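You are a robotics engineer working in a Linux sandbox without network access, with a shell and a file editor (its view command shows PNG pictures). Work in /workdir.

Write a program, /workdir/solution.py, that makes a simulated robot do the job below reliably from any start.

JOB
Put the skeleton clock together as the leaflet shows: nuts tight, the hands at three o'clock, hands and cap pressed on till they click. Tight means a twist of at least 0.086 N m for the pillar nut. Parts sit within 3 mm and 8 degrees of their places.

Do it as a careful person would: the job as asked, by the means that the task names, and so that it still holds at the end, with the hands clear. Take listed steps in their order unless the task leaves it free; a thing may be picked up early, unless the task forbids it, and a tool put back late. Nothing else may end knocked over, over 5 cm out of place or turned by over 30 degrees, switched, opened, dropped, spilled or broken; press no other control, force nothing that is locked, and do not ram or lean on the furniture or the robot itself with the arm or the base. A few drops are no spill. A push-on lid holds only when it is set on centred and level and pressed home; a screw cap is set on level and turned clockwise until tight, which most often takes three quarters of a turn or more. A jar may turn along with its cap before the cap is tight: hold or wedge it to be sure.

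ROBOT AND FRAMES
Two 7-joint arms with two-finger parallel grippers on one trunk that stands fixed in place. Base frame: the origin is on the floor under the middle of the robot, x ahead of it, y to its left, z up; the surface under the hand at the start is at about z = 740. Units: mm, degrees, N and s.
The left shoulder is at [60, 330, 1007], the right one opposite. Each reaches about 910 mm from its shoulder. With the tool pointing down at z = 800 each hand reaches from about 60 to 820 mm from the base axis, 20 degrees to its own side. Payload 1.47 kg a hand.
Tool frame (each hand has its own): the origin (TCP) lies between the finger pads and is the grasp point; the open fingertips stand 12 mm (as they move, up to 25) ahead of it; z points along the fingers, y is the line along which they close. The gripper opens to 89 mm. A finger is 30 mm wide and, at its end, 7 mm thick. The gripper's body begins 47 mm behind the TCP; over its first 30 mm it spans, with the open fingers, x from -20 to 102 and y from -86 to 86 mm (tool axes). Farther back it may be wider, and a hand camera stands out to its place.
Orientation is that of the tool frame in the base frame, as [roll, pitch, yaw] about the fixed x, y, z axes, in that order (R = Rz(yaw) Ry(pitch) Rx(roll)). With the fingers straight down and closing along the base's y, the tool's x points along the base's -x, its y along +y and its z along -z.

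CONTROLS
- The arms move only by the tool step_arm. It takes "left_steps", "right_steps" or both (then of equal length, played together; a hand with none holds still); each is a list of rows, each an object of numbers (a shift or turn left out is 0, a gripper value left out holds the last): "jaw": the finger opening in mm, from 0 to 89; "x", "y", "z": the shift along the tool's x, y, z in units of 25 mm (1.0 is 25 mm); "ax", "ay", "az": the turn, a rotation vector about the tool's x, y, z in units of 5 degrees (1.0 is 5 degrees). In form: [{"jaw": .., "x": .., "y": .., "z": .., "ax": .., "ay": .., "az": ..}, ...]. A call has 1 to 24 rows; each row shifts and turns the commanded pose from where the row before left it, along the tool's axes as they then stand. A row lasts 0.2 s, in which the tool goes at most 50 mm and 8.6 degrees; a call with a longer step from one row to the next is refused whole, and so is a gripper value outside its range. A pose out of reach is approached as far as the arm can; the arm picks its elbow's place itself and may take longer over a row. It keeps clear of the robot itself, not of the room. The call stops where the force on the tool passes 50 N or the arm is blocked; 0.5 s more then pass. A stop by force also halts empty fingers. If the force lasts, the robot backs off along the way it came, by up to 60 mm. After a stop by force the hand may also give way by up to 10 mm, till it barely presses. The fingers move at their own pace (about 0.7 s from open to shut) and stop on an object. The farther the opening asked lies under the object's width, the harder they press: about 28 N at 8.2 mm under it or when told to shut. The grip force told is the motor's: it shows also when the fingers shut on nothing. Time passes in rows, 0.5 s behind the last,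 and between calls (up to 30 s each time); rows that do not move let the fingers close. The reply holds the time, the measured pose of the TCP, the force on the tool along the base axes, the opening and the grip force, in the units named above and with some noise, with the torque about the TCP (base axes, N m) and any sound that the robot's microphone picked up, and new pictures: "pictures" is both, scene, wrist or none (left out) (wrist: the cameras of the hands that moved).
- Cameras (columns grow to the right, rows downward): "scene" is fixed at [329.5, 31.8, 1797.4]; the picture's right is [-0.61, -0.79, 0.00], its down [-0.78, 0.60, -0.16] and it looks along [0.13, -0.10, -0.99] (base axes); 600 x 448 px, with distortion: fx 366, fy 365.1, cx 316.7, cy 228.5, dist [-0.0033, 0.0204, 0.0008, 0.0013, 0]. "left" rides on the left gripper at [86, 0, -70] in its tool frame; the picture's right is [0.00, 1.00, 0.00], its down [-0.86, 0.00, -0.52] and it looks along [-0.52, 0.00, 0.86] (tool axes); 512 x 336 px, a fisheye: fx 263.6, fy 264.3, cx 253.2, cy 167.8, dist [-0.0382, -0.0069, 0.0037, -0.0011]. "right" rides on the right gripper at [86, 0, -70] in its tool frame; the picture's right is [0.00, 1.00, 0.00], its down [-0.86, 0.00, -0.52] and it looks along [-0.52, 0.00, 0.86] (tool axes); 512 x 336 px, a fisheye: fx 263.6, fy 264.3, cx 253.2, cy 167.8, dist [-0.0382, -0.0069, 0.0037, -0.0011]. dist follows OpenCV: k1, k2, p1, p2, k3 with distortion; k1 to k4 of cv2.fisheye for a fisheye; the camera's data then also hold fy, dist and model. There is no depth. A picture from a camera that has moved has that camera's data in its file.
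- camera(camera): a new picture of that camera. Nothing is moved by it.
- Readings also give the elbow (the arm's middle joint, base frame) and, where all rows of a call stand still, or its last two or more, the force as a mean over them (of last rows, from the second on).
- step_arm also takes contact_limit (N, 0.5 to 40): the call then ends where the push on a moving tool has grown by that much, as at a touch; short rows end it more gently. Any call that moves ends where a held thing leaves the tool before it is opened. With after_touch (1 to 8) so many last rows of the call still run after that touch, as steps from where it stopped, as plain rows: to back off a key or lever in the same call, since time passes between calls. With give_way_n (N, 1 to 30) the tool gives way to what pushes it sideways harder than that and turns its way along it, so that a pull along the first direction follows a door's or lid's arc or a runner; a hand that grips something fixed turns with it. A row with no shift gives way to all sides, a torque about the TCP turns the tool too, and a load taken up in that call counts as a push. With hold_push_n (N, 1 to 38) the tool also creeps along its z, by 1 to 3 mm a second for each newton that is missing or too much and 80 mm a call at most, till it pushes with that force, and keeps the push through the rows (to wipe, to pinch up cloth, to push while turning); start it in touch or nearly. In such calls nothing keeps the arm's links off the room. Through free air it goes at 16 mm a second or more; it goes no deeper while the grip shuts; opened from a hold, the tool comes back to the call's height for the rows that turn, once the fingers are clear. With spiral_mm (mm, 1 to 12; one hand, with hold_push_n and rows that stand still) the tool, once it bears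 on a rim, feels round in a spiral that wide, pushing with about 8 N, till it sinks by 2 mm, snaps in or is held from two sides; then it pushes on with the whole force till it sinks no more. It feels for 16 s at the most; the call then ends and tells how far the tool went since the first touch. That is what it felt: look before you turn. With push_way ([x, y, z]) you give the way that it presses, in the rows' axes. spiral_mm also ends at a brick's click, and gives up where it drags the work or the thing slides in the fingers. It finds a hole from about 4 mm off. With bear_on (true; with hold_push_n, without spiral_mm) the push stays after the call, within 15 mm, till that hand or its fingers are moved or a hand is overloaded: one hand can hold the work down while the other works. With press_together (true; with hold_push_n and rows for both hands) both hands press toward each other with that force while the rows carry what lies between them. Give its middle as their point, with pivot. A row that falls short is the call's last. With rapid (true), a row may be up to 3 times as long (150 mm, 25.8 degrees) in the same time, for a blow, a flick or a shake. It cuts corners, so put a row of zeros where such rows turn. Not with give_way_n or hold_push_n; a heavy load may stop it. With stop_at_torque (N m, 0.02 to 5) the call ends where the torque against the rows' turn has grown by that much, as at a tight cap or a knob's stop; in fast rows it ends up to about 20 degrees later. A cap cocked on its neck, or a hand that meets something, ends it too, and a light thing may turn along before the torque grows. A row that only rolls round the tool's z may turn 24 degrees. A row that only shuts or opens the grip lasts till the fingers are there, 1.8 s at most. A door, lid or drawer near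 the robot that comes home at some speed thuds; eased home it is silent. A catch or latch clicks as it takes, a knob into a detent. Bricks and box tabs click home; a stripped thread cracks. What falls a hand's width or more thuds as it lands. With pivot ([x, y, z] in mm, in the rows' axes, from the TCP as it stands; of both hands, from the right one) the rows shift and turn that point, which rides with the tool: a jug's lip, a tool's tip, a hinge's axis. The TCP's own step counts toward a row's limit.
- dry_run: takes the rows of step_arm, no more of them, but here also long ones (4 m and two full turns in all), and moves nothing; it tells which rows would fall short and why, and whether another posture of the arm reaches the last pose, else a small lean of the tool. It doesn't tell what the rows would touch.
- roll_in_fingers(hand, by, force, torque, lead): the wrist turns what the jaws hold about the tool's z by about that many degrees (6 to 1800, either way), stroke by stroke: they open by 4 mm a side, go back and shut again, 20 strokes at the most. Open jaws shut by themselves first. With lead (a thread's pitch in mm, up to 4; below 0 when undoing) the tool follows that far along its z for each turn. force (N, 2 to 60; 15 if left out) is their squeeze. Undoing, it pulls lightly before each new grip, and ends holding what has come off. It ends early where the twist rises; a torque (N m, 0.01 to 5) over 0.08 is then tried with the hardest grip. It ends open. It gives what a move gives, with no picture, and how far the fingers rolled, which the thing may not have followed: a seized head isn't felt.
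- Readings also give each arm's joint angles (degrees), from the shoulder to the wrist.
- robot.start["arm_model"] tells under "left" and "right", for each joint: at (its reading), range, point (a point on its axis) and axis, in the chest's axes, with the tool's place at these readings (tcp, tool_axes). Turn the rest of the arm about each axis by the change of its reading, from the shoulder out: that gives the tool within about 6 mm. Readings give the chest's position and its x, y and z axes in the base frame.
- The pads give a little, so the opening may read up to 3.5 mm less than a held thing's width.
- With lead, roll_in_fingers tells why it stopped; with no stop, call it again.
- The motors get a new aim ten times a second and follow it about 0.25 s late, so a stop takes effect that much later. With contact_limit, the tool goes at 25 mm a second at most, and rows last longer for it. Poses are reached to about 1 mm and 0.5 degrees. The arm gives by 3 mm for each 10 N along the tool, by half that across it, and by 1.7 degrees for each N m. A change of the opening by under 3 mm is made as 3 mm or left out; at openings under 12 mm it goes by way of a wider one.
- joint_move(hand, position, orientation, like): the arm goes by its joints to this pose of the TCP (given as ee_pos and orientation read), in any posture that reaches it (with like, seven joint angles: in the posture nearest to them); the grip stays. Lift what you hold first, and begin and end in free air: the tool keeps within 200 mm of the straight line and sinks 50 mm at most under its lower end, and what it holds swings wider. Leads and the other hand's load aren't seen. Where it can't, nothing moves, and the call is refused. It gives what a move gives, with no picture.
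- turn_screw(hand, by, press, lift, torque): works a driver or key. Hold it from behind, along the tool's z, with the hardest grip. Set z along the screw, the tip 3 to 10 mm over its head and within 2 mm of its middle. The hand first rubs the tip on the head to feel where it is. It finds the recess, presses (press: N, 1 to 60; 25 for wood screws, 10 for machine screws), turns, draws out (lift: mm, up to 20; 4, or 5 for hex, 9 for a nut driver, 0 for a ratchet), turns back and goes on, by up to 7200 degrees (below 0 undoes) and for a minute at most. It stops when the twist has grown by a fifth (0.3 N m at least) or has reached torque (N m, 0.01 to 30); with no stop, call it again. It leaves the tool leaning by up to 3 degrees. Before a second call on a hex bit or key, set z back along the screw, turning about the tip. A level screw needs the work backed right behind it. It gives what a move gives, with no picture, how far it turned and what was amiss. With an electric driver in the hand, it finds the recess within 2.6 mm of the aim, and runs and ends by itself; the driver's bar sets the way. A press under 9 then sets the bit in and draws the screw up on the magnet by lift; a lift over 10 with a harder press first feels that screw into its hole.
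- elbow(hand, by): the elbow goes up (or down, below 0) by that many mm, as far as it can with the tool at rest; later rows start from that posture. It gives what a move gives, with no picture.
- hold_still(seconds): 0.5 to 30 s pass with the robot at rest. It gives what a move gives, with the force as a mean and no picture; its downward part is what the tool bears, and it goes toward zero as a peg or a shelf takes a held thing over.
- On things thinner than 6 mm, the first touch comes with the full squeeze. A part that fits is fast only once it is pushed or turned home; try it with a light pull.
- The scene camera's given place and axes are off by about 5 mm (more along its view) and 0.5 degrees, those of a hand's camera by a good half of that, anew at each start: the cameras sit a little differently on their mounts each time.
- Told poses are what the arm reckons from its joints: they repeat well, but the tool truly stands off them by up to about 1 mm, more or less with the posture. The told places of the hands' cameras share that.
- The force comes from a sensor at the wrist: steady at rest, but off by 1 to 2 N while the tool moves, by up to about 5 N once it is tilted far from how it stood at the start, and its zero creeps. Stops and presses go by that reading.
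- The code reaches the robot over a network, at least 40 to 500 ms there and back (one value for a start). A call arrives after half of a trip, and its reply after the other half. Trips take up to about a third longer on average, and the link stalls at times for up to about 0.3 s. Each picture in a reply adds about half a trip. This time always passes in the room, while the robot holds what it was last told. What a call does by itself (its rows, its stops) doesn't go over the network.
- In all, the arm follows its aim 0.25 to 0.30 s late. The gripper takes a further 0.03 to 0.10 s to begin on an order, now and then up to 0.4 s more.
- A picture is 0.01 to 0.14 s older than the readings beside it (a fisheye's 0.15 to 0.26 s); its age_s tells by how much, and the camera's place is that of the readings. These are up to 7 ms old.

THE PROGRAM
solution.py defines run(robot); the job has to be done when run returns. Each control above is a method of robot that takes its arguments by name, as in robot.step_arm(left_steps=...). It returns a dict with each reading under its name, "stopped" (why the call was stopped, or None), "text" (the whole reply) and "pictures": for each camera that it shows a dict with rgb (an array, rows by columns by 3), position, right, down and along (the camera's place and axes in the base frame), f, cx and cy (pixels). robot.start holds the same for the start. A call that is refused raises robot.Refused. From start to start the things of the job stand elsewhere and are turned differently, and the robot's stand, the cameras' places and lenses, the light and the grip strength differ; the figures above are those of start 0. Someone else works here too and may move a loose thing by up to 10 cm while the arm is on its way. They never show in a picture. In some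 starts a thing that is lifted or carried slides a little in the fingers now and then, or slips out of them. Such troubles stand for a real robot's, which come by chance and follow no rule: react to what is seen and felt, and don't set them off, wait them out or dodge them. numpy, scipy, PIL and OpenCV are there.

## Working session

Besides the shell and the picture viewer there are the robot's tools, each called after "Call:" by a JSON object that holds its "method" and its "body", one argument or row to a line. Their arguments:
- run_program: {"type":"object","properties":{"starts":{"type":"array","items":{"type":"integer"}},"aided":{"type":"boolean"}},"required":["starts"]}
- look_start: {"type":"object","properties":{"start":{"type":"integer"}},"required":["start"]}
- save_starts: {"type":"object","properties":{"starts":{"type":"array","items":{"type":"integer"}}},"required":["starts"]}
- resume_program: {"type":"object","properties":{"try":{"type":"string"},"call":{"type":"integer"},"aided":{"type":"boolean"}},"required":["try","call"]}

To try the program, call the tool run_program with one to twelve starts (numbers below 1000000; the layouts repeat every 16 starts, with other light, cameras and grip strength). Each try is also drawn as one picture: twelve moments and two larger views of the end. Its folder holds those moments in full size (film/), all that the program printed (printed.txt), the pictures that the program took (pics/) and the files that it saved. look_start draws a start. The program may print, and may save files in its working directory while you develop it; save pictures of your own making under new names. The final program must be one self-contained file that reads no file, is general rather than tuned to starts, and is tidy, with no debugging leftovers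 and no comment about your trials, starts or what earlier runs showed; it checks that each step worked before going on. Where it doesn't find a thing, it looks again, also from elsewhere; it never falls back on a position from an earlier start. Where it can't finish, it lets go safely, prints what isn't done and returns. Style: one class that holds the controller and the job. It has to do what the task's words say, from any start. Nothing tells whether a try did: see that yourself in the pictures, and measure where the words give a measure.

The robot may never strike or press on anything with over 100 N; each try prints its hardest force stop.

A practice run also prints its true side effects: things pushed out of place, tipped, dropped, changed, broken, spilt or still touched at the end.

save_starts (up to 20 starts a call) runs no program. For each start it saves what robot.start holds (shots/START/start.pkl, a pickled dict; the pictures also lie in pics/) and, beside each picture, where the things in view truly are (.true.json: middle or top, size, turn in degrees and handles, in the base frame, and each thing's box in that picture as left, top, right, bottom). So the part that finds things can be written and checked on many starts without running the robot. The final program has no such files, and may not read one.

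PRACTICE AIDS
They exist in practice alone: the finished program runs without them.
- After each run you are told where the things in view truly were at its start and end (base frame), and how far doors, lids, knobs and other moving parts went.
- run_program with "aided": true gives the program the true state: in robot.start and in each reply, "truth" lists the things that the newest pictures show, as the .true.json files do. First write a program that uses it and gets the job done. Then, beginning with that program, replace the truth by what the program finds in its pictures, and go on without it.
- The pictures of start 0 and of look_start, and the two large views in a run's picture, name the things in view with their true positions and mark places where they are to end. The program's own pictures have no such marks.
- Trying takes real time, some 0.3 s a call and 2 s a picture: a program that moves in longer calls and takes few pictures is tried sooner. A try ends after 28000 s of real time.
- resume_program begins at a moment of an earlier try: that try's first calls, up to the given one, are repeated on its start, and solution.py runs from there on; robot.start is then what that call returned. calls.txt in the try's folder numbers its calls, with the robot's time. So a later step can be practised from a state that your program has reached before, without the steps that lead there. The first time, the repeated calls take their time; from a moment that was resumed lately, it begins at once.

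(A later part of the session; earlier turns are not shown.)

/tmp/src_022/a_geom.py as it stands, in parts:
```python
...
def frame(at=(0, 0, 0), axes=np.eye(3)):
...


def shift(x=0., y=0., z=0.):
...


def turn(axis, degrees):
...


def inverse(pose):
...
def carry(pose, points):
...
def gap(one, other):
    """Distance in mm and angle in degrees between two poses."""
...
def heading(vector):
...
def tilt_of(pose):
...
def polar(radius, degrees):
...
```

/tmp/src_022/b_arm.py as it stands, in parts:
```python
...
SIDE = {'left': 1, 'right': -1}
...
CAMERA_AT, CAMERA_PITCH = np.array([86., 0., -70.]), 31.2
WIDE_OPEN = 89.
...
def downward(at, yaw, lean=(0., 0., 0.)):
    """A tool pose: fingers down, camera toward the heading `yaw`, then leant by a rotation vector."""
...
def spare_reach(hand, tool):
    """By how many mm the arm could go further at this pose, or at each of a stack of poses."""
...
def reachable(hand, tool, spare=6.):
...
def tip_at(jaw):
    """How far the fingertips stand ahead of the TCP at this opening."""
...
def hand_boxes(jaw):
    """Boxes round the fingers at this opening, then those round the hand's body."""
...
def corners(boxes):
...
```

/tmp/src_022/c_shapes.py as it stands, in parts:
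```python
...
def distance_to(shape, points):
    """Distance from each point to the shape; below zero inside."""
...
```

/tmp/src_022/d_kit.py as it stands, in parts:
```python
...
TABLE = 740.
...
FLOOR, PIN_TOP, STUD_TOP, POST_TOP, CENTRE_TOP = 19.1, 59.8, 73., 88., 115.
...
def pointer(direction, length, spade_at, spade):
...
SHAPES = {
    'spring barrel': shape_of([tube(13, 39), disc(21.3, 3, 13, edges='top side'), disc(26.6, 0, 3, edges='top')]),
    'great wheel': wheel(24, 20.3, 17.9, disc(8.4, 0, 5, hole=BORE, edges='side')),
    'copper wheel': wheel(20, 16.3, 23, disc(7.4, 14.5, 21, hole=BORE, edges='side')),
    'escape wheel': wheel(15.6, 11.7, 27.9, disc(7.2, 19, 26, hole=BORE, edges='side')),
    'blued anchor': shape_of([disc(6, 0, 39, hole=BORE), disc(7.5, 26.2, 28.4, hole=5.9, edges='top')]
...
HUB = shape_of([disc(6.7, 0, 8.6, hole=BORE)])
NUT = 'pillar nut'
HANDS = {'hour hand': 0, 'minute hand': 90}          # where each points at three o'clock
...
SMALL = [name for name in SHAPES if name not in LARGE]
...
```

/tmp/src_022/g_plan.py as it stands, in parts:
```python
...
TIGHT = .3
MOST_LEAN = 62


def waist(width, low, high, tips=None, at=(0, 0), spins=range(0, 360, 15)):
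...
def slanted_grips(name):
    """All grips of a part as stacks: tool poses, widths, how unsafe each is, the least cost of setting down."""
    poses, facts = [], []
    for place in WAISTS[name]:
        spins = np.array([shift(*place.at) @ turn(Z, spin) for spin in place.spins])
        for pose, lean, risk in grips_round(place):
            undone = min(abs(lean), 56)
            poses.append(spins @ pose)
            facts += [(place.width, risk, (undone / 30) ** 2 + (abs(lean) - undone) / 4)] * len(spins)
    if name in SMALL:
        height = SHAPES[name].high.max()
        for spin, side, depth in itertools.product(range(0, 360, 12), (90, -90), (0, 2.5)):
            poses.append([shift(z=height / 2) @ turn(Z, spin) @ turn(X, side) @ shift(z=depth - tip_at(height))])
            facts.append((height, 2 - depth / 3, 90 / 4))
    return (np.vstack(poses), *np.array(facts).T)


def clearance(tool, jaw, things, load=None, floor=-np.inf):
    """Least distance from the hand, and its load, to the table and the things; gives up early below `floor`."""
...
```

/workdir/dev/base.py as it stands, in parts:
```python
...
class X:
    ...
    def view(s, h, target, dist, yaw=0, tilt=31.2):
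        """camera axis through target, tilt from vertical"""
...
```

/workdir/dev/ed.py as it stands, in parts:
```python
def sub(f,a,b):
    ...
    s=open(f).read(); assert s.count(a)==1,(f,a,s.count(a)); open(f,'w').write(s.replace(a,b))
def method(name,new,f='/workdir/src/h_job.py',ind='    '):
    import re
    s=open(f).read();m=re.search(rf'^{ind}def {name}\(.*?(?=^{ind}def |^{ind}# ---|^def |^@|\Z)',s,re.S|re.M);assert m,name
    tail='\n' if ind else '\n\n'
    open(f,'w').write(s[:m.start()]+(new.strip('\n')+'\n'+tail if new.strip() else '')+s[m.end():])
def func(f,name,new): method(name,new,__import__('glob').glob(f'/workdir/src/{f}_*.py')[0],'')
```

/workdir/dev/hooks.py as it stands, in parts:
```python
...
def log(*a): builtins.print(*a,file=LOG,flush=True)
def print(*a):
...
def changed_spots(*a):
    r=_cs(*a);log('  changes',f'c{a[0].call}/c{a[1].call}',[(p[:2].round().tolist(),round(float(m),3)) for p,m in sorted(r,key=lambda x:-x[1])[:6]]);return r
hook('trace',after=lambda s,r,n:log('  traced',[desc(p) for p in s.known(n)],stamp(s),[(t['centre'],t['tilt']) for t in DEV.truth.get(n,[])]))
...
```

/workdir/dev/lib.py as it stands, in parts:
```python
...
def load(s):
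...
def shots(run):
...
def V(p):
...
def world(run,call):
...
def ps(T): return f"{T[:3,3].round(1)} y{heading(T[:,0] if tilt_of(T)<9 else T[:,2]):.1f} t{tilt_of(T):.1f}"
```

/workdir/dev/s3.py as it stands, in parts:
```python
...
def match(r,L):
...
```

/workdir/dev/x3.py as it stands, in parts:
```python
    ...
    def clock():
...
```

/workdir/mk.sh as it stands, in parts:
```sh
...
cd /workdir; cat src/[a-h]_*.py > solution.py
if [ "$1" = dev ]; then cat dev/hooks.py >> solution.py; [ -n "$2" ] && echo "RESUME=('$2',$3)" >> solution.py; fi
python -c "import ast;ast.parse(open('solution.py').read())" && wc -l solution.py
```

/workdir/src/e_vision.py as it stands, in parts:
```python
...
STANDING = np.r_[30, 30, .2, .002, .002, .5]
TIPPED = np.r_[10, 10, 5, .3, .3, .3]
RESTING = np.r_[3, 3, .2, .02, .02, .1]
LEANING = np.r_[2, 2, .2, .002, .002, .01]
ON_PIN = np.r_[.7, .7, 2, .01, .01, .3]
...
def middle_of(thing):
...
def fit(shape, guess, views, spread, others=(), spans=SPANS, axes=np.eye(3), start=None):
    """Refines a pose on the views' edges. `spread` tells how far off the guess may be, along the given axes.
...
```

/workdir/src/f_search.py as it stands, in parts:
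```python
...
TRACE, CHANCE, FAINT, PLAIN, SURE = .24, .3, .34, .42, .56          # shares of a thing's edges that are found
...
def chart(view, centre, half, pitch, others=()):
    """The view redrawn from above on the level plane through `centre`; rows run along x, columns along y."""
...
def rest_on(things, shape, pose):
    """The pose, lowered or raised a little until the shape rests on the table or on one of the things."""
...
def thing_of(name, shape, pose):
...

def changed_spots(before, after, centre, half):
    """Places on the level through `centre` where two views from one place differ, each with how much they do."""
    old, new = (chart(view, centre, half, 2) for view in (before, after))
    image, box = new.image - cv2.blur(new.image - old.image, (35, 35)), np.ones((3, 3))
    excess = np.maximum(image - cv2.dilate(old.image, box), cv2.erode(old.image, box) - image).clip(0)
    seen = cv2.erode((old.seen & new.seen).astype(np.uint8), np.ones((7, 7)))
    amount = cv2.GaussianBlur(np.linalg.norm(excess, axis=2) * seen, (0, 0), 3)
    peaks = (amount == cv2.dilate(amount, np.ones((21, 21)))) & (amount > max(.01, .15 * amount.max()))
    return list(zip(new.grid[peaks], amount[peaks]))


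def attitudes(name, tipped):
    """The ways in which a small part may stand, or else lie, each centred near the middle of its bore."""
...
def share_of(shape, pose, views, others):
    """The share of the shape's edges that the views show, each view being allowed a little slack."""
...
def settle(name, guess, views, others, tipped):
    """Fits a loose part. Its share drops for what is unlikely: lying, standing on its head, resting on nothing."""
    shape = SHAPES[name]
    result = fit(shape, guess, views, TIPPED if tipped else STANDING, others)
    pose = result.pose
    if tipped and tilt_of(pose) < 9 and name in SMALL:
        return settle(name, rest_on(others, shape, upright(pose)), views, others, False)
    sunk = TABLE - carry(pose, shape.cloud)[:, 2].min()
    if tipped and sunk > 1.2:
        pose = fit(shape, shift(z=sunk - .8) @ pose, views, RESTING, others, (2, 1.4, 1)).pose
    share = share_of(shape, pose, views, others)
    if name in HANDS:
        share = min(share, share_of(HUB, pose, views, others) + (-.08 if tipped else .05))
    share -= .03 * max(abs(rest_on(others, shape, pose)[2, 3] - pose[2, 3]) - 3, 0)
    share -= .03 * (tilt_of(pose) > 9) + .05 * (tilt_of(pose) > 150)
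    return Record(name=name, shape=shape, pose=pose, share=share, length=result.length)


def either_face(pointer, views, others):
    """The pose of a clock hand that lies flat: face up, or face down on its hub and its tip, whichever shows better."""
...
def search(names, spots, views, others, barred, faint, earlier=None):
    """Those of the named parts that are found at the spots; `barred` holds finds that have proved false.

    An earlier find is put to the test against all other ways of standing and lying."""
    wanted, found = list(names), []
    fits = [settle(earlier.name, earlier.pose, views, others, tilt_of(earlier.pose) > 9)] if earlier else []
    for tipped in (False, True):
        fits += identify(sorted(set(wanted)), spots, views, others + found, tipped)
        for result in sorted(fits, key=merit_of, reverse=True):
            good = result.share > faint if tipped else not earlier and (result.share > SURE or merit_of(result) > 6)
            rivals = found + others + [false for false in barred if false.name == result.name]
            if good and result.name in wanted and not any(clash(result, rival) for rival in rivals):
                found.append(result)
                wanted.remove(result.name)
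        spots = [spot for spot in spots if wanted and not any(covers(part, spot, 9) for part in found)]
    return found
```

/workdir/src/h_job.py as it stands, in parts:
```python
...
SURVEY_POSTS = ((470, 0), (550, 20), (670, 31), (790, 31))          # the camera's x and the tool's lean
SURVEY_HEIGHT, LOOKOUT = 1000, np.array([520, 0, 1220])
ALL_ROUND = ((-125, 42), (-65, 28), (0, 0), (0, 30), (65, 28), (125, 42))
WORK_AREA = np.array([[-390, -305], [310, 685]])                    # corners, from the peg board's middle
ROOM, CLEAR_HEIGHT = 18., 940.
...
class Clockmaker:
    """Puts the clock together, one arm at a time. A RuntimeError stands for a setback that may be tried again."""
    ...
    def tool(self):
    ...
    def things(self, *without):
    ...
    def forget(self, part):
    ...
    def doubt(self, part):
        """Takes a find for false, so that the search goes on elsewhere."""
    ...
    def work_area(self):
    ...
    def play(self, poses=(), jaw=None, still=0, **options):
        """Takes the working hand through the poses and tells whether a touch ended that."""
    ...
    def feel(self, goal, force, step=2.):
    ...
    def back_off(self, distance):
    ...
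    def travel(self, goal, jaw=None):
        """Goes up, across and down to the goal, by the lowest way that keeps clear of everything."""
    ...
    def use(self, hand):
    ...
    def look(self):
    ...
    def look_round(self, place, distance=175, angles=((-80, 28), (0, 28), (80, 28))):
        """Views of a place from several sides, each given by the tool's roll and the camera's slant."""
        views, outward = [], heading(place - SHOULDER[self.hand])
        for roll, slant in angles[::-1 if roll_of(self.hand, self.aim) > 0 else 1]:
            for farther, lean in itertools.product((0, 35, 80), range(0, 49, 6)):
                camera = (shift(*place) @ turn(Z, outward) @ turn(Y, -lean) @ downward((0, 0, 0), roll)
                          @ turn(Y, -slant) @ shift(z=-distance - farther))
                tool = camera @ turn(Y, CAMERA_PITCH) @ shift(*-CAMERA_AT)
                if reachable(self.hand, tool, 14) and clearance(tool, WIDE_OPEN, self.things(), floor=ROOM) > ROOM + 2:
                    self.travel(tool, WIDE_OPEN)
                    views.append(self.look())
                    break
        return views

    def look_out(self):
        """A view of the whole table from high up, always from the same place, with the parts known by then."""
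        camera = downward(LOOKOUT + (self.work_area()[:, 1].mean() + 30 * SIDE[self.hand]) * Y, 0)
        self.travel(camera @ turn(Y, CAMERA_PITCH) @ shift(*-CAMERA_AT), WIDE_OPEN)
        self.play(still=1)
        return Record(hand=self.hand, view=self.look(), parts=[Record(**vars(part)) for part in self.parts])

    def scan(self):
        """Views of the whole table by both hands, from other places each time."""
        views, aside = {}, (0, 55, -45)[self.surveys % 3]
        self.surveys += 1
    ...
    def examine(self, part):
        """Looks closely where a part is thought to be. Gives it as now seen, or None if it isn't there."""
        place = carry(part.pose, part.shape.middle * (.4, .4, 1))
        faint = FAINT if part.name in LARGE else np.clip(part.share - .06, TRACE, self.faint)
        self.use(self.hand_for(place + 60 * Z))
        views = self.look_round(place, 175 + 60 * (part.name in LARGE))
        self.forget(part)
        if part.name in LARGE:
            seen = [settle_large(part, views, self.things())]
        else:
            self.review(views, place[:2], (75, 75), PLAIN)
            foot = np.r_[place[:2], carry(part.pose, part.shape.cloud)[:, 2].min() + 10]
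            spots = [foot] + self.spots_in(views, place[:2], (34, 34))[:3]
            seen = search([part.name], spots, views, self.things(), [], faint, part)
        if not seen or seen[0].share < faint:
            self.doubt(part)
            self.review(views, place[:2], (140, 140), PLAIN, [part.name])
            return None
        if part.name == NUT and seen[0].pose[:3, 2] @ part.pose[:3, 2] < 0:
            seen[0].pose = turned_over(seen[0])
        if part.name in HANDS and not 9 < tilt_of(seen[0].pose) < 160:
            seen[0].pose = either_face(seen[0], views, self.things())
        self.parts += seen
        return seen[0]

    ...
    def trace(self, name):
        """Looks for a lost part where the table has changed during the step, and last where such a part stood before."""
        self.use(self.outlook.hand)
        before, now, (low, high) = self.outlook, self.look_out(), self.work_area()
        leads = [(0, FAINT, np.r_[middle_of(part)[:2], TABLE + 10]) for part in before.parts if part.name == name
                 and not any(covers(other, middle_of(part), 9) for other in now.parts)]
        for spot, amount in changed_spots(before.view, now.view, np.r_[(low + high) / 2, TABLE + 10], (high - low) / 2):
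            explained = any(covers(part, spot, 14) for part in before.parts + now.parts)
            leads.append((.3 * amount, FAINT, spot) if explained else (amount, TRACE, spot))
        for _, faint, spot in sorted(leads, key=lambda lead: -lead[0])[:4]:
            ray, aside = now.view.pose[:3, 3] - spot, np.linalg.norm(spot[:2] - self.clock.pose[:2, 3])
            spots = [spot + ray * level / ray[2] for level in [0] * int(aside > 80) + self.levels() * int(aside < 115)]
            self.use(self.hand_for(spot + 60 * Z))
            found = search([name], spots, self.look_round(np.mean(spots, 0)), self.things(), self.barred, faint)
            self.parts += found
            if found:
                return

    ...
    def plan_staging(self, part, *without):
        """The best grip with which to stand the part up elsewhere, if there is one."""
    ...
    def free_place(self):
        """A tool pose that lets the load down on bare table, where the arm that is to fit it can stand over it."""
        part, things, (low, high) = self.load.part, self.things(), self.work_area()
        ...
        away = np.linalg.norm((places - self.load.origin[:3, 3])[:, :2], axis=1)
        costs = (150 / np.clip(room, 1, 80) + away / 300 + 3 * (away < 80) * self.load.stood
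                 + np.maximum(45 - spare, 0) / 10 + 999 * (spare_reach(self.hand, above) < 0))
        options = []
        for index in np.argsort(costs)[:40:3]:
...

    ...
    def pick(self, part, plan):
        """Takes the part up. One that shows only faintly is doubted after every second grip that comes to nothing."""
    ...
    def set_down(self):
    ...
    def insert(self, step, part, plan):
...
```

```bash
cd /workdir; export OMP_NUM_THREADS=1; cat > /tmp/t8.py <<'E'
import sys,os; os.chdir('/workdir/dev'); sys.path.insert(0,'.')
from lib import *
import re
C=pickle.load(open('/tmp/hands.pkl','rb'))
def ways(pointer,views,others,spread):
    shape,way=pointer.shape,HANDS[pointer.name]
    hub=carry(pointer.pose,(0,0,.75));yaw=heading(carry(pointer.pose,np.r_[polar(40,way),.75])-hub)
    ground=carry(pointer.pose,shape.cloud)[:,2].min()
    out=[]
    for roll,dip in ((0,0),(180,math.degrees(7.1/(shape.length.max()-6.7))),(90,3),(-90,3)):
        pose=shift(*hub[:2])@turn(Z,yaw)@turn(Y,dip)@turn(X,roll)@turn(Z,-way)@shift(z=-.75)
        pose=rest_on(others,shape,shift(z=ground-carry(pose,shape.cloud)[:,2].min())@pose)
        r=fit(shape,pose,views,spread if roll else spread*(1,1,1,.1,.1,1),others)
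        out.append((share_of(shape,r.pose,views,others),share_of(HUB,r.pose,views,others),r.pose))
    return out
for label,spread in dict(a=np.r_[3,3,.2,.02,.02,.1],b=np.r_[3,3,.6,.02,.02,.1]).items():
    mar=[]
    for c in C:
        name=c['name'];m=re.search(r'\[([^\]]*)\] y(\S+) t(\S+)',c['res']);at=list(map(float,m[1].split()));y,t=float(m[2]),float(m[3])
        w=world(c['run'],c['c0']);views=[V(p) for p in c['P']];others=[p for p in w.things if p.name!=name]
        if t<9: pose=shift(*at)@turn(Z,y)
        else:
            pose=shift(at[0],at[1],at[2]-(6 if t<150 else 8))@turn(Z,c['t']['yaw'] if name=='hour hand' or 1 else 0)
            if name=='minute hand':
                d=np.array(c['t']['centre'])-at;pose=frame(pose[:3,3])@turn(Z,heading(d)-90)
        o=ways(thing_of(name,SHAPES[name],pose),views,others,spread)
        s=np.array([x[0] for x in o]);k=s.argmax()
        if c['t']['tilt']>5 or k: print(label,c['run'],c['c'],name,c['t']['tilt'],s,np.array([x[1] for x in o]),ps(o[k][2]))
        else: mar.append(s[0]-s[1:].max())
    print(label,'margins',np.sort(mar)[:6].round(3).tolist())
E
python /tmp/t8.py
```

```text
a 022_start38 713 hour hand 90 [0.35 0.3  0.48 0.33] [0.2  0.16 0.42 0.21] [579.8 -26.2 746.6] y-175.8 t88.5
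a 022_start38 728 hour hand 170 [0.51 0.65 0.34 0.33] [0.5  0.52 0.25 0.37] [562.6 -32.2 749.2] y107.3 t167.9
a 022_start38 741 hour hand 169 [0.46 0.65 0.32 0.3 ] [0.51 0.58 0.26 0.24] [561.7 -31.7 749.4] y103.7 t168.9
a 022_start38 754 hour hand 169 [0.54 0.66 0.35 0.33] [0.53 0.53 0.34 0.29] [562.4 -32.  749.3] y104.3 t168.1
a 022_start38 772 hour hand 169 [0.52 0.61 0.31 0.3 ] [0.54 0.55 0.23 0.22] [479.7  89.9 749.2] y79.9 t168.6
a 022_start38 785 hour hand 169 [0.53 0.66 0.36 0.36] [0.49 0.55 0.22 0.32] [478.3  90.  749.4] y76.2 t168.2
a 022_start38 803 hour hand 169 [0.51 0.64 0.38 0.38] [0.47 0.51 0.21 0.23] [389.7  87.3 749.4] y134.8 t168.8
a 022_start38 814 hour hand 169 [0.52 0.64 0.38 0.38] [0.48 0.55 0.21 0.25] [389.4  87.1 749.4] y130.6 t169.2
a 022_start38 827 hour hand 169 [0.56 0.66 0.37 0.35] [0.52 0.55 0.27 0.31] [390.   87.1 749.3] y132.8 t168.1
a 022_start38 840 hour hand 169 [0.53 0.63 0.38 0.4 ] [0.5  0.53 0.22 0.28] [389.2  87.  749.3] y130.2 t168.8
a 022_start38 851 hour hand 169 [0.5  0.59 0.38 0.39] [0.47 0.5  0.21 0.31] [389.1  86.8 749.4] y127.5 t168.9
a 022_start38 869 hour hand 169 [0.5  0.62 0.37 0.4 ] [0.43 0.47 0.18 0.27] [435.2 159.5 749.4] y131.8 t168.5
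a 023_start33 729 minute hand 90 [0.36 0.32 0.51 0.41] [0.31 0.29 0.51 0.19] [ 833.  -453.5  746.4] y-85.4 t90.9
a 023_start35 560 hour hand 90 [0.35 0.33 0.63 0.46] [0.19 0.17 0.54 0.17] [492.5   4.8 746.5] y6.1 t91.7
a 023_start35 616 minute hand 174 [0.47 0.68 0.47 0.47] [0.65 0.65 0.26 0.25] [495.8 140.  748.9] y20.6 t173.6
a 023_start35 644 minute hand 174 [0.53 0.68 0.49 0.48] [0.66 0.65 0.3  0.26] [376.8  87.8 749. ] y-48.8 t173.4
a 023_start38 81 hour hand 90 [0.37 0.29 0.43 0.31] [0.29 0.23 0.41 0.12] [578.7 -26.1 746.6] y-175.1 t89.0
a 023_start38 124 hour hand 90 [0.36 0.34 0.45 0.54] [0.19 0.18 0.17 0.44] [554.7 109.9 746.5] y-36.6 t90.6
a 023_start38 778 hour hand 90 [0.37 0.34 0.4  0.49] [0.36 0.32 0.16 0.41] [555.  109.6 746.5] y-38.9 t90.1
a 023_start38 793 hour hand 90 [0.36 0.29 0.46 0.52] [0.22 0.17 0.17 0.39] [553.5 113.9 746.5] y-55.2 t91.0
a 023_start38 813 hour hand 90 [0.3  0.33 0.47 0.58] [0.16 0.19 0.09 0.44] [431.  201.  746.5] y60.5 t91.3
a 023_start42 919 hour hand 170 [0.51 0.72 0.34 0.34] [0.56 0.58 0.26 0.26] [340.2 258.9 749.4] y-150.4 t169.3
a 023_start42 940 hour hand 90 [0.3  0.39 0.65 0.51] [0.2  0.18 0.51 0.15] [326.8 282.7 746.6] y-145.9 t89.0
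a margins [0.064, 0.098, 0.115, 0.115, 0.116, 0.117]
b 022_start38 713 hour hand 90 [0.27 0.3  0.48 0.33] [0.17 0.16 0.43 0.2 ] [579.7 -26.3 746.1] y-175.8 t88.6
b 022_start38 728 hour hand 170 [0.55 0.72 0.34 0.35] [0.53 0.63 0.26 0.42] [562.2 -32.5 747.6] y108.3 t168.9
b 022_start38 741 hour hand 169 [0.46 0.67 0.32 0.3 ] [0.51 0.61 0.26 0.22] [561.6 -31.6 748.6] y102.8 t169.2
b 022_start38 754 hour hand 169 [0.55 0.72 0.35 0.33] [0.54 0.65 0.34 0.3 ] [562.1 -32.3 747.7] y106.2 t169.0
b 022_start38 772 hour hand 169 [0.53 0.71 0.31 0.3 ] [0.55 0.65 0.24 0.21] [479.4  89.7 747.5] y81.4 t169.2
b 022_start38 785 hour hand 169 [0.54 0.67 0.36 0.36] [0.5  0.57 0.22 0.32] [478.2  90.  748.5] y76.9 t168.8
b 022_start38 803 hour hand 169 [0.52 0.68 0.39 0.39] [0.49 0.55 0.22 0.24] [389.5  87.4 748.3] y135.8 t169.6
b 022_start38 814 hour hand 169 [0.52 0.67 0.39 0.39] [0.48 0.58 0.21 0.26] [389.2  87.1 748.5] y129.7 t169.5
b 022_start38 827 hour hand 169 [0.58 0.71 0.37 0.35] [0.54 0.64 0.28 0.32] [389.8  86.8 747.8] y134.7 t169.2
b 022_start38 840 hour hand 169 [0.53 0.66 0.39 0.4 ] [0.5  0.56 0.21 0.28] [389.1  87.1 748.2] y129.7 t169.4
b 022_start38 851 hour hand 169 [0.5  0.66 0.39 0.39] [0.48 0.54 0.21 0.31] [389.   87.  748.3] y129.6 t169.3
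b 022_start38 869 hour hand 169 [0.5  0.65 0.38 0.4 ] [0.43 0.5  0.18 0.26] [435.  159.6 748.3] y132.5 t169.1
b 023_start33 729 minute hand 90 [0.37 0.31 0.51 0.41] [0.31 0.29 0.53 0.19] [ 832.9 -453.5  746.1] y-85.4 t90.9
b 023_start35 560 hour hand 90 [0.35 0.36 0.64 0.46] [0.19 0.17 0.56 0.17] [492.5   4.9 746. ] y6.2 t91.5
b 023_start35 616 minute hand 174 [0.48 0.69 0.47 0.47] [0.66 0.68 0.25 0.25] [495.7 140.  748.2] y20.0 t173.6
b 023_start35 644 minute hand 174 [0.54 0.69 0.49 0.48] [0.66 0.66 0.29 0.25] [376.8  87.8 748.5] y-49.3 t173.5
b 023_start38 81 hour hand 90 [0.37 0.29 0.46 0.3 ] [0.29 0.23 0.46 0.14] [578.6 -26.2 745.9] y-175.2 t88.9
b 023_start38 124 hour hand 90 [0.36 0.34 0.46 0.58] [0.19 0.19 0.18 0.5 ] [554.8 110.  745.3] y-36.7 t90.4
b 023_start38 778 hour hand 90 [0.37 0.36 0.4  0.52] [0.35 0.36 0.14 0.42] [554.7 109.7 745.5] y-38.4 t90.2
b 023_start38 793 hour hand 90 [0.37 0.29 0.49 0.63] [0.22 0.17 0.19 0.49] [553.6 113.6 745. ] y-55.6 t90.0
b 023_start38 813 hour hand 90 [0.39 0.33 0.47 0.59] [0.23 0.19 0.09 0.45] [430.9 201.  745.7] y60.5 t90.5
b 023_start42 919 hour hand 170 [0.51 0.74 0.34 0.34] [0.56 0.63 0.27 0.25] [340.1 259.1 748.6] y-150.7 t169.9
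b 023_start42 940 hour hand 90 [0.29 0.39 0.68 0.51] [0.2  0.18 0.53 0.15] [326.5 282.9 745.9] y-145.8 t89.1
b margins [0.063, 0.113, 0.116, 0.117, 0.123, 0.129]
```

```bash
cd /workdir/dev; ls ../runs/023_start35/film | head -20; export OMP_NUM_THREADS=1; python - <<'E'
from lib import *
S=shots('023_start35');ims=[]
for p in S:
    if p['hand']=='left' and (p['tag']=='look_out' or (p['tag']=='scan' and p['tcp'][1]>250)) : ims.append((p['call'],cv2.imdecode(p['png'],1)[::1,::1,::-1]))
print([c for c,_ in ims])
sc=cv2.imread(sorted(glob.glob('/workdir/runs/023_start35/film/*'))[0]);print(sc.shape)
sel=[ims[0][1],ims[1][1],ims[2][1],ims[3][1],ims[-1][1],cv2.resize(sc,(512,336))]
cv2.imwrite('/workdir/v/left.png',np.vstack([np.hstack(sel[:3]),np.hstack(sel[3:])]))
E
```

```text
00_0s.png
01_33s.png
02_89s.png
03_152s.png
04_219s.png
05_313s.png
06_487s.png
07_676s.png
08_839s.png
09_985s.png
10_1218s.png
11_1421s.png
[38, 40, 42, 44, 515, 537, 543, 584, 604]
(400, 640, 3)
```

View /workdir/v/left.png

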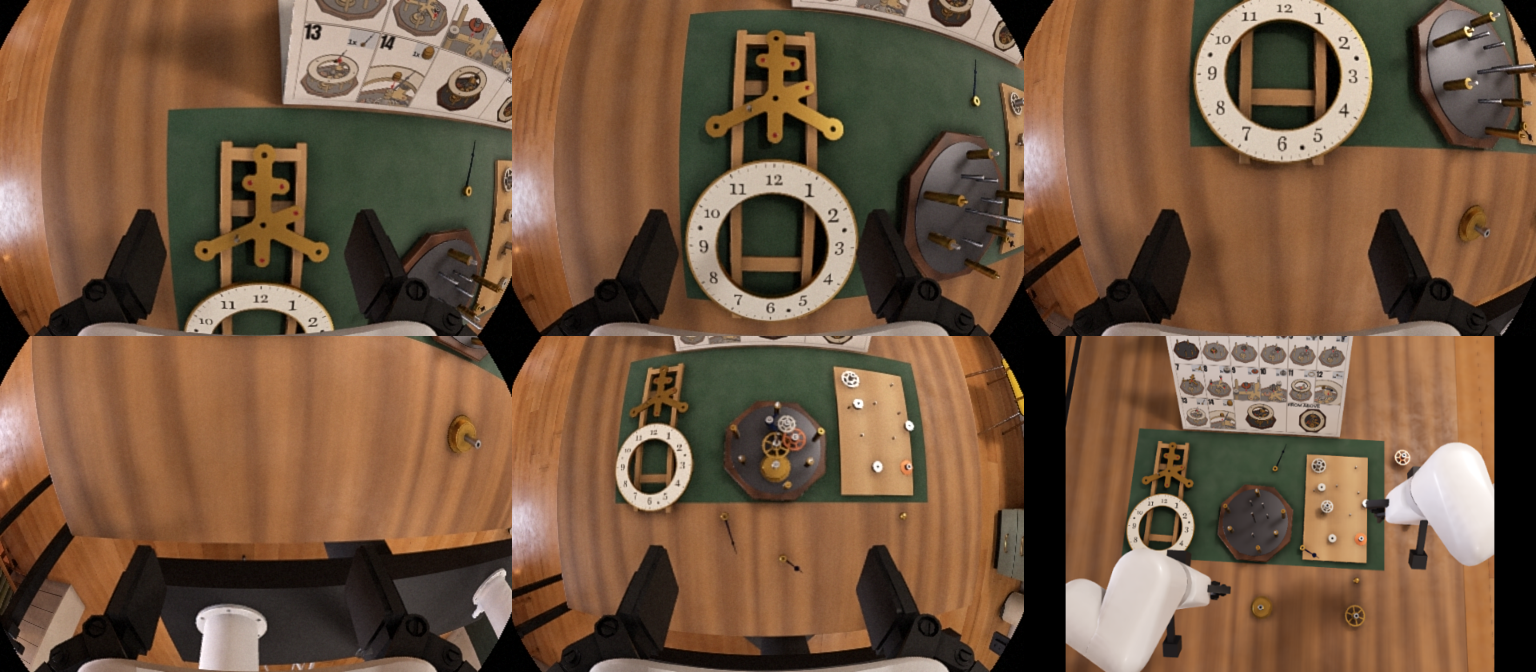

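```bash
cd /workdir; cp -r src /tmp/src_023; export OMP_NUM_THREADS=1; python - <<'E'
import sys; sys.path.insert(0,'dev')
from ed import *
func('f','changed_spots','''
def changed_spots(before, after, centre, half):
    """Places on the level through `centre` where two views from one place differ, each with how much they do."""
    old, new = (chart(view, centre, half, 2) for view in (before, after))
    seen, box = cv2.erode((old.seen & new.seen).astype(np.uint8), np.ones((7, 7))).astype(np.float32), np.ones((3, 3))
    shading = cv2.blur((new.image - old.image) * seen[..., None], (35, 35)) / (cv2.blur(seen, (35, 35)) + 1e-3)[..., None]
    image = new.image - shading
    excess = np.maximum(image - cv2.dilate(old.image, box), cv2.erode(old.image, box) - image).clip(0)
    amount = cv2.GaussianBlur(np.linalg.norm(excess, axis=2) * seen, (0, 0), 3)
    peaks = (amount == cv2.dilate(amount, np.ones((21, 21)))) & (amount > max(.01, .15 * amount.max()))
    return list(zip(new.grid[peaks], amount[peaks]))
''')
E
cat > /tmp/t9.py <<'E'
import sys,os; os.chdir('/workdir/dev'); sys.path.insert(0,'.')
from lib import *
exec(open('/workdir/src/h_job.py').read())
import re
for run in ('023_start38','023_start33','023_start35','023_start42'):
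    S={p['call']:p for p in shots(run) if p['tag']=='look_out'};seen=set()
    for l in open(f'/workdir/runs/{run}/log.txt'):
        m=re.match(r'  changes c(\d+)/c(\d+)',l)
        if m and m[1] not in seen:
            seen.add(m[1]);a,b=(V(S[int(x)]) for x in m.groups());w=world(run,int(m[2]));low,high=WORK_AREA+w.fixtures['peg board'].pose[:2,3]
            r=changed_spots(a,b,np.r_[(low+high)/2,750],(high-low)/2)
            print(run,m[1],m[2],np.round(gap(a.pose,b.pose),2),[(p[:2].round().astype(int).tolist(),round(float(m),2)) for p,m in sorted(r,key=lambda x:-x[1])[:6]])
E
python /tmp/t9.py
```

```text
023_start38 75 93 [2.06 0.22] [([548, 103], 0.34), ([574, -23], 0.31), ([844, 213], 0.14), ([502, 359], 0.06), ([688, 395], 0.06), ([758, 173], 0.06)]
023_start38 420 442 [1.69 0.25] [([799, 74], 0.28), ([799, 122], 0.13), ([847, 220], 0.12), ([779, 36], 0.07), ([497, 370], 0.06), ([581, 154], 0.05)]
023_start38 771 825 [2.61 0.27] [([458, 179], 0.62), ([552, 107], 0.31), ([662, 227], 0.14)]
023_start38 1047 1067 [2.09 0.53] [([574, 93], 0.69), ([678, -77], 0.6)]
023_start38 1150 1175 [1.7  0.38] [([848, 79], 0.31), ([658, 221], 0.1), ([546, 401], 0.07), ([758, 451], 0.07), ([760, 377], 0.06), ([614, 223], 0.06)]
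023_start38 1260 1282 [1.23 0.33] [([702, -144], 1.65), ([536, 32], 0.68)]
023_start38 1336 1357 [1.63 0.44] [([576, -118], 0.76), ([514, 214], 0.66), ([722, 84], 0.19)]
023_start38 1438 1456 [1.1  0.31] [([460, 182], 0.19), ([496, 386], 0.11), ([776, 170], 0.09), ([404, 330], 0.07), ([696, 424], 0.06), ([574, 138], 0.05)]
023_start33 108 127 [2.91 0.52] [([634, 13], 0.71), ([684, -323], 0.34), ([652, -283], 0.27), ([674, 59], 0.16), ([582, -65], 0.13)]
023_start33 241 259 [1.03 0.24] [([654, 29], 1.41), ([624, -199], 0.6), ([604, -171], 0.56)]
023_start33 319 337 [0.97 0.27] [([560, 19], 0.94), ([768, -63], 0.38)]
023_start33 590 608 [1.01 0.35] [([434, -11], 0.27), ([546, 71], 0.15), ([636, 67], 0.13), ([636, -37], 0.09), ([790, 171], 0.09), ([554, -65], 0.08)]
023_start33 695 717 [0.58 0.34] [([842, -451], 0.37), ([880, -443], 0.36), ([772, -11], 0.28), ([652, -75], 0.1), ([710, -43], 0.07), ([624, 331], 0.07)]
023_start35 107 125 [2.02 0.3 ] [([622, 88], 0.69)]
023_start35 217 235 [0.92 0.27] [([570, 102], 1.5), ([672, -142], 0.82)]
023_start35 365 383 [1.09 0.37] [([684, 74], 0.83), ([642, -346], 0.69)]
023_start35 515 537 [0.8  0.43] [([492, 14], 0.38), ([546, -102], 0.32), ([562, -72], 0.26), ([624, 320], 0.1), ([564, 320], 0.1), ([580, 68], 0.07)]
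023_start35 584 604 [0.73 0.22] [([482, 136], 0.51), ([756, 8], 0.31), ([640, 144], 0.13), ([506, 248], 0.09)]
023_start42 75 98 [0.58 0.12] [([762, 163], 0.27), ([782, 101], 0.26), ([658, 249], 0.15), ([568, -139], 0.1), ([530, 179], 0.1), ([610, 57], 0.08)]
023_start42 461 479 [2.45 0.14] [([484, 41], 0.22), ([766, 159], 0.14), ([694, 167], 0.08), ([822, 187], 0.07), ([338, 3], 0.07), ([664, 143], 0.06)]
023_start42 559 577 [1.12 0.19] [([566, -149], 0.36), ([464, 1], 0.28), ([644, 243], 0.14), ([524, 427], 0.11), ([772, 155], 0.09), ([530, 185], 0.07)]
023_start42 612 630 [1.53 0.53] [([366, 101], 0.7), ([490, -117], 0.47), ([778, 157], 0.19), ([610, 33], 0.14), ([602, 231], 0.13), ([644, 245], 0.11)]
023_start42 645 665 [1.18 0.36] [([396, 75], 0.67), ([702, -73], 0.47), ([762, 159], 0.24), ([340, -9], 0.14)]
023_start42 680 698 [2.1 0.6] [([726, -215], 0.63), ([562, 91], 0.13), ([424, -69], 0.12), ([812, -183], 0.11)]
023_start42 889 907 [0.48 0.13] [([368, 277], 0.7), ([772, 161], 0.14), ([608, 29], 0.12)]
```

```bash
cd /workdir; export OMP_NUM_THREADS=1; python - <<'E'
import sys; sys.path.insert(0,'dev')
from ed import *
func('f','changed_spots','''
def change_between(before, after, centre, half):
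    """A chart of how much two views from one place differ, apart from shading and slight shifts."""
    old, new = (chart(view, centre, half, 2) for view in (before, after))
    seen = cv2.erode((old.seen & new.seen).astype(np.float32), np.ones((7, 7)))[..., None]
    shading = cv2.blur((new.image - old.image) * seen, (35, 35)) / (cv2.blur(seen, (35, 35))[..., None] + 1e-3)
    image, box = new.image - shading, np.ones((3, 3))
    excess = np.maximum(image - cv2.dilate(old.image, box), cv2.erode(old.image, box) - image).clip(0)
    return Record(grid=new.grid, amount=cv2.GaussianBlur(np.linalg.norm(excess * seen, axis=2), (0, 0), 3))


def changed_spots(earlier, later, centre, half):
    """Places on the level through `centre` where pairs of views differ, each with how much they do."""
    changes = [change_between(before, after, centre, half) for before, after in zip(earlier, later)]
    amount = np.max([change.amount for change in changes], 0)
    peaks = (amount == cv2.dilate(amount, np.ones((21, 21)))) & (amount > max(.01, .15 * amount.max()))
    return list(zip(changes[0].grid[peaks], amount[peaks]))
''')
func('f','either_face','''
def laid_down(pointer, views, others):
    """A clock hand as it shows best: as found, or else resting face up, face down or on either side."""
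    shape, way = pointer.shape, HANDS[pointer.name]
    hub, blade = carry(pointer.pose, [(0, 0, .75), (*polar(40, way), .75)])
    ground, options = carry(pointer.pose, shape.cloud)[:, 2].min(), [pointer.pose]
    for roll, dip in ((0, 0), (90, 3), (-90, 3), (180, math.degrees(7.1 / (shape.length.max() - 6.7)))):
        pose = shift(*hub[:2]) @ turn(Z, heading(blade - hub)) @ turn(Y, dip) @ turn(X, roll) @ turn(Z, -way)
        pose = rest_on(others, shape, shift(z=ground - carry(pose, shape.cloud)[:, 2].min()) @ pose)
        options.append(fit(shape, pose, views, ROLLED if roll else STANDING, others).pose)
    return max(options, key=lambda pose: share_of(shape, pose, views, others))
''')
sub('e',"RESTING = np.r_[3, 3, .2, .02, .02, .1]\n","RESTING = np.r_[3, 3, .1, .02, .02, .1]\nROLLED = np.r_[3, 3, .6, .02, .02, .1]\n")
sub('f',"""        share = min(share, share_of(HUB, pose, views, others) + (-.08 if tipped else .05))
""","""        at_rest = not tipped or abs(tilt_of(pose) - 90) < 3 or tilt_of(pose) > 165
        share = min(share, share_of(HUB, pose, views, others) + (.05 if at_rest else -.08))
""")
sub('h',"""        if part.name in HANDS and not 9 < tilt_of(seen[0].pose) < 160:
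            seen[0].pose = either_face(seen[0], views, self.things())
""","""        if part.name in HANDS:
            seen[0].pose = laid_down(seen[0], views, self.things())
""")
sub('f',"""            rivals = found + others + [false for false in barred if false.name == result.name]
""","""            rivals = found + others + [false for false in barred
                                       if false.name == result.name and result.share < false.share + .1]
""")
sub('f','''`barred` holds finds that have proved false.

    An earlier''','''`barred` holds finds that have proved false.

    Only a clearly better fit counts in the place of one of these. An earlier''')
method('look_out','''
    def look_out(self):
        """Views of the whole table from high up, always from the same place, with the parts known by then."""
        place, views = LOOKOUT + (self.work_area()[:, 1].mean() + 30 * SIDE[self.hand]) * Y, []
        for slant in LOOKOUT_SLANTS:
            self.travel(downward(place, 0) @ turn(Y, CAMERA_PITCH - slant) @ shift(*-CAMERA_AT), WIDE_OPEN)
            self.play(still=1)
            views.append(self.look())
        return Record(hand=self.hand, views=views, eye=place, parts=[Record(**vars(part)) for part in self.parts])
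''')
sub('h',"SURVEY_HEIGHT, LOOKOUT = 1000, np.array([520, 0, 1220])","SURVEY_HEIGHT, LOOKOUT, LOOKOUT_SLANTS = 1000, np.array([520, 0, 1220]), (20, -6)")
sub('h',"""        for spot, amount in changed_spots(before.view, now.view, np.r_[(low + high) / 2, TABLE + 10], (high - low) / 2):
""","""        for spot, amount in changed_spots(before.views, now.views, np.r_[(low + high) / 2, TABLE + 10], (high - low) / 2):
""")
sub('h',"ray, aside = now.view.pose[:3, 3] - spot,","ray, aside = now.eye - spot,")
sub('h',"""                if reachable(self.hand, tool, 14) and clearance(tool, WIDE_OPEN, self.things(), floor=ROOM) > ROOM + 2:
""","""                if (reachable(self.hand, tool, 14) and tool[1, 3] < self.work_area()[1, 1] - 60
                        and clearance(tool, WIDE_OPEN, self.things(), floor=ROOM) > ROOM + 2):
""")
sub('g',"""        for spin, side, depth in itertools.product(range(0, 360, 12), (90, -90), (0, 2.5)):
            poses.append([shift(z=height / 2) @ turn(Z, spin) @ turn(X, side) @ shift(z=depth - tip_at(height))])
            facts.append((height, 2 - depth / 3, 90 / 4))
""","""        for spin, side, aside, depth in itertools.product(range(0, 360, 12), (90, -90), (-10, 0, 10), (0, 2.5)):
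            poses.append([shift(z=height / 2) @ turn(Z, spin) @ turn(X, side) @ shift(aside, 0, depth - tip_at(height))])
            facts.append((height, 2 - depth / 3 + abs(aside) / 16, 90 / 4))
""")
sub('dev/hooks.py',"f'c{a[0].call}/c{a[1].call}'","f'c{a[0][0].call}/c{a[1][0].call}'")
E
cat >> src/g_plan.py <<'E'


def best_push(part, things, area):
    """A stroke with shut fingertips that pushes the part to where it has more room, if there is one."""
    points, body = carry(part.pose, part.shape.cloud), carry(part.pose, part.shape.middle * Z)
    ground, fingers = points[:, 2].min(), corners(hand_boxes(0))
    others = np.vstack([carry(thing.pose, thing.shape.cloud) for thing in things])
    standing = cKDTree(others[(others[:, 2] > ground + 4) & (others[:, 2] < ground + 45), :2])
    leans = [(0, 0, 0)] + [(*polar(.45, angle), 0) for angle in range(0, 360, 60)]
    options = []
    for angle in range(0, 360, 30):
        way = np.r_[polar(1, angle), 0]
        rooms = [standing.query((points + length * way)[:, :2])[0].min() for length in np.linspace(0, PUSH, 5)]
        goal = body + PUSH * way
        if min(rooms) > min(rooms[0], 3) - .5 and (area[0] + 60 < goal[:2]).all() and (goal[:2] < area[1] - 60).all():
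            gain = min(standing.query(goal[:2])[0], 60) + max(body[0] - 700, 0) / 4 * -way[0]
            options += [(8 * np.linalg.norm(lean) - gain, way, downward((0, 0, 0), angle + yaw, lean))
                        for yaw in (0, 90, 180, 270) for lean in leans]
    for _, way, axes in sorted(options, key=lambda option: option[0]):
        low = carry(axes, fingers)[:, 2].min()
        above = shift(*(body - carry(axes, tip_at(0) * Z))[:2], ground + 2 - low) @ axes
        starts = (shift(*-back * way) @ above for back in range(14, 70, 4))
        start = next((start for start in starts if clearance(start, 0, [part], floor=1.5) > 1.5), above)
        stations = [start @ shift(z=-40), start] + [shift(*length * way) @ start for length in (PUSH / 2, PUSH)]
        for hand in SIDE if start is not above else ():
            if all(reachable(hand, tool) and clearance(tool, 0, things, floor=1) > 1 for tool in stations):
                return Record(hand=hand, stations=stations)
    return None
E
python - <<'E'
import sys; sys.path.insert(0,'/workdir/dev')
from ed import *
sub('g',"MOST_LEAN = 62\n","MOST_LEAN = 62\nPUSH = 45.          # the length of a stroke that pushes a part aside\n")
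method('restage','''
    def push_aside(self, part):
        """Pushes a part that can't be gripped where it lies. Where one showed only faintly, it is no longer sought."""
        plan = best_push(part, self.things(part), self.work_area())
        self.failed_grips = []
        if not plan:
            self.doubt(part)
            raise RuntimeError(f'there is no way to grip the {part.name}')
        if part.share < PLAIN:
            self.barred.append(Record(**vars(part)))
        above, start, _, end = plan.stations
        self.use(plan.hand)
        self.travel(above, 0)
        if not self.feel(start, 4, 2.5):
            self.feel(end, 4, 2.5)
            part.pose, part.share = shift(*(self.tool() - start)[:2, 3]) @ part.pose, CHANCE
        self.back_off(40)

    def restage(self, part):
        """Stands the part up on a free place; failing that, takes away a neighbour that is in the way, or pushes it."""
        plan = self.plan_staging(part)
        if not plan:
            near = sorted((other for other in self.parts if other is not part and other.name in SMALL),
                          key=lambda other: np.linalg.norm(middle_of(other) - middle_of(part)))[:3]
            blocking = next((other for other in near if self.plan_staging(part, other)), None)
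            if not blocking and not self.plan_staging(part, *near):
                return self.push_aside(part)
            part = self.examine(blocking or near[0])
            plan = part and self.plan_staging(part)
        if plan:
            self.pick(part, plan)
            self.set_down()
        elif part:
            self.push_aside(part)
''')
sub('h',"""        costs = (150 / np.clip(room, 1, 80) + away / 300 + 3 * (away < 80) * self.load.stood
                 + np.maximum(45 - spare, 0) / 10 + 999 * (spare_reach(self.hand, above) < 0))
""","""        topples = tilt_of(downward((0, 0, 0), 0) @ turn(Y, lean) @ self.load.pose) > 9
        costs = (150 / np.clip(room, 1, 80) + away / 300 + 3 * (away < 80) * (self.load.stood or topples)
                 + np.maximum(150 - (places[:, :2] - low).min(1), 0) / 40 + topples * np.maximum(480 - places[:, 0], 0) / 25
                 + np.maximum(45 - spare, 0) / 10 + 999 * (spare_reach(self.hand, above) < 0))
""")
E
cat > /tmp/t10.py <<'E'
import sys,os; os.chdir('/workdir/dev'); sys.path.insert(0,'.')
from lib import *
exec(open('/workdir/src/h_job.py').read())
import re
def me(run,call):
    w=world(run,call);s=Clockmaker.__new__(Clockmaker);vars(s).update({k:v for k,v in vars(w).items() if k!='things'});s.failed_grips=[];return s
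rng=np.random.default_rng(int(sys.argv[1]) if len(sys.argv)>1 else 0)
def lying(name,at,ground):
    sh=SHAPES[name];t={'blued anchor':90,NUT:90,'centre cap':90,'escape wheel':69,'copper wheel':56,'great wheel':45,'hour hand':90,'minute hand':90}[name]
    P=shift(*at)@turn(Z,rng.uniform(0,360))@turn(Y,t)@turn(Z,90-HANDS[name] if name in HANDS else 180 if name=='blued anchor' else 0)@shift(z=-sh.middle[2])
    return shift(z=ground-carry(P,sh.cloud)[:,2].min())@P
if __name__=='__main__':
  for run,call in (('023_start38',124),('022_start19',330),('022_start20',700)):
    s=me(run,call);n=0;res=[]
    while n<16:
        name=rng.choice(['blued anchor',NUT,'centre cap','escape wheel','copper wheel','hour hand','minute hand'])
        r=rng.uniform(30,125);at=s.clock.pose[:2,3]+polar(r,rng.uniform(0,360))
        p=thing_of(name,SHAPES[name],lying(name,at,TABLE+(FLOOR if r<85 else 0)))
        pts=carry(p.pose,p.shape.cloud)+.5*Z
        if min(distance_to(t.shape,carry(inverse(t.pose),pts)).min() for t in s.things())<0: continue
        n+=1;s.parts.append(p);t=time.time();g=s.plan_staging(p);t1=time.time();pu=None if g else best_push(p,s.things(p),s.work_area());s.forget(p)
        print(run,name,round(r),'grip',g and round(g.cost),round(t1-t,1),'' if g else ('push',pu and (pu.hand,(pu.stations[-1]-pu.stations[1])[:2,3].round(),round(180-tilt_of(pu.stations[0]))),(at-s.clock.pose[:2,3]).round(),round(time.time()-t1,1)))
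E
python /tmp/t10.py
```

```text
Still running in the background as job /tmp/bash_jobs.1000/26db376be186 (pid 9621).
```

```bash
cat /tmp/bash_jobs.1000/26db376be186/stdout /tmp/bash_jobs.1000/26db376be186/stderr; top -bn1 | head -12
```

```text
top - 16:30:18 up 17:32,  0 users,  load average: 1.01, 0.92, 0.54
Tasks: 82 total, 2 running, 80 sleep, 0 d-sleep, 0 stopped, 0 zombie
%Cpu(s): 50.0 us,  2.4 sy,  0.0 ni, 47.6 id,  0.0 wa,  0.0 hi,  0.0 si,  0.0 st 
MiB Mem :   3984.7 total,   3471.3 free,    514.0 used,    245.7 buff/cache     
MiB Swap:      0.0 total,      0.0 free,      0.0 used.   3470.7 avail Mem 

  PID USER      PR  NI    VIRT    RES    SHR S  %CPU  %MEM     TIME+ COMMAND
 9627 agent     20   0  495016 190668  45960 R  99.1   4.7   9:47.68 python3.13
    1 root      10 -10   67792  14632   9976 S   0.0   0.4   4:01.87 process_a+
    2 root      20   0       0      0      0 S   0.0   0.0   0:00.01 kthreadd
    3 root      20   0       0      0      0 S   0.0   0.0   0:00.00 pool_work+
    4 root       0 -20       0      0      0 I   0.0   0.0   0:00.00 kworker/R+
```

```bash
kill -- -$(cat /tmp/bash_jobs.1000/26db376be186/pid); cd /workdir; export OMP_NUM_THREADS=1; timeout 200 python -u /tmp/t10.py
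```

```text
023_start38 hour hand 56 grip None 3.1 ('push', None, array([54., 14.]), 0.2)
023_start38 minute hand 82 grip 20 7.4 
023_start38 hour hand 30 grip 26 3.2 
023_start38 hour hand 47 grip 26 7.0 
023_start38 hour hand 58 grip 31 7.3 
023_start38 blued anchor 66 grip 24 9.8 
023_start38 copper wheel 43 grip 5 5.0 
023_start38 centre cap 76 grip 16 6.9 
023_start38 centre cap 64 grip 19 13.6 
023_start38 copper wheel 52 grip 11 11.1 
023_start38 centre cap 105 grip None 1.0 ('push', ('left', array([45.,  0.]), 26), array([  7., 105.]), 0.4)
023_start38 minute hand 106 grip 28 0.5 
023_start38 copper wheel 58 grip 8 19.6 
023_start38 copper wheel 120 grip 4 1.3 
023_start38 escape wheel 118 grip 12 2.9 
023_start38 copper wheel 77 grip 5 4.1 
022_start19 centre cap 120 grip 17 1.7 
022_start19 centre cap 41 grip None 41.4 ('push', None, array([ -5., -41.]), 1.6)
022_start19 minute hand 121 grip 17 0.1 
022_start19 centre cap 108 grip 26 2.3 
022_start19 centre cap 72 grip 21 24.7 
022_start19 hour hand 118 grip 20 0.3 
022_start19 blued anchor 83 grip 8 0.6 
```

```bash
cd /workdir; export OMP_NUM_THREADS=1; sed -i "s/for run,call in (('023_start38',124),('022_start19',330),('022_start20',700)):/for run,call in eval(sys.argv[2]):/" /tmp/t10.py; grep "^== " runs/022_start19/log.txt | tr '\n' ' ' | sed 's/ t[0-9]* cpu[0-9]*//g'; echo; (timeout 500 python -u /tmp/t10.py 1 "[('022_start19',330)]" > /tmp/o1 &  timeout 500 python -u /tmp/t10.py 2 "[('022_start20',700)]" > /tmp/o2; wait); cat /tmp/o1 /tmp/o2
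```

```text
== spring barrel [c70] == spring barrel [c84] == great wheel [c118] == copper wheel [c148] == copper wheel [c169] == escape wheel [c197] == blued anchor [c226] == front plate [c259] == front plate [c275] == pillar nut [c299] == pillar nut [c340] == pillar nut [c381] == small wheel [c420] == hour wheel [c449] == hour wheel [c468] == enamel dial [c496] == hour hand [c523] == hour hand [c543] == minute hand [c578] == minute hand [c591] == minute hand [c604] == minute hand [c624] == centre cap [c660] 
022_start19 escape wheel 120 grip 9 0.6 
022_start19 pillar nut 82 grip 23 35.7 
022_start19 centre cap 81 grip 24 38.1 
022_start19 blued anchor 73 grip 17 14.3 
022_start19 centre cap 49 grip None 49.6 ('push', None, array([-4., 49.]), 0.4)
022_start19 hour hand 122 grip 23 1.0 
022_start19 pillar nut 55 grip None 42.8 ('push', None, array([ 29., -46.]), 1.7)
022_start19 hour hand 106 grip None 0.7 ('push', None, array([38., 99.]), 0.6)
022_start19 pillar nut 112 grip 19 3.9 
022_start19 pillar nut 109 grip 12 1.0 
022_start19 minute hand 76 grip 32 9.9 
022_start19 escape wheel 109 grip 7 4.8 
022_start19 minute hand 53 grip None 9.4 ('push', None, array([  6., -53.]), 2.0)
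022_start19 pillar nut 70 grip 25 34.3 
022_start19 centre cap 112 grip 23 2.1 
022_start19 centre cap 53 grip None 40.7 ('push', None, array([-2., 53.]), 0.4)
022_start20 hour hand 58 grip None 11.7 ('push', None, array([ 23., -54.]), 2.4)
022_start20 escape wheel 118 grip 8 1.8 
022_start20 escape wheel 79 grip 32 50.6 
022_start20 centre cap 72 grip None 59.5 ('push', None, array([ 56., -45.]), 1.2)
022_start20 hour hand 103 grip None 1.6 ('push', None, array([-86.,  57.]), 1.7)
022_start20 copper wheel 46 grip None 127.4 ('push', None, array([19., 42.]), 0.3)
022_start20 pillar nut 58 grip None 82.4 ('push', None, array([ 52., -26.]), 1.8)
022_start20 centre cap 60 grip None 58.8 ('push', None, array([57., 18.]), 0.9)
022_start20 hour hand 38 grip None 26.6 ('push', None, array([-1., 38.]), 2.7)
022_start20 blued anchor 49 grip None 43.2 ('push', None, array([-2., 49.]), 2.3)
```

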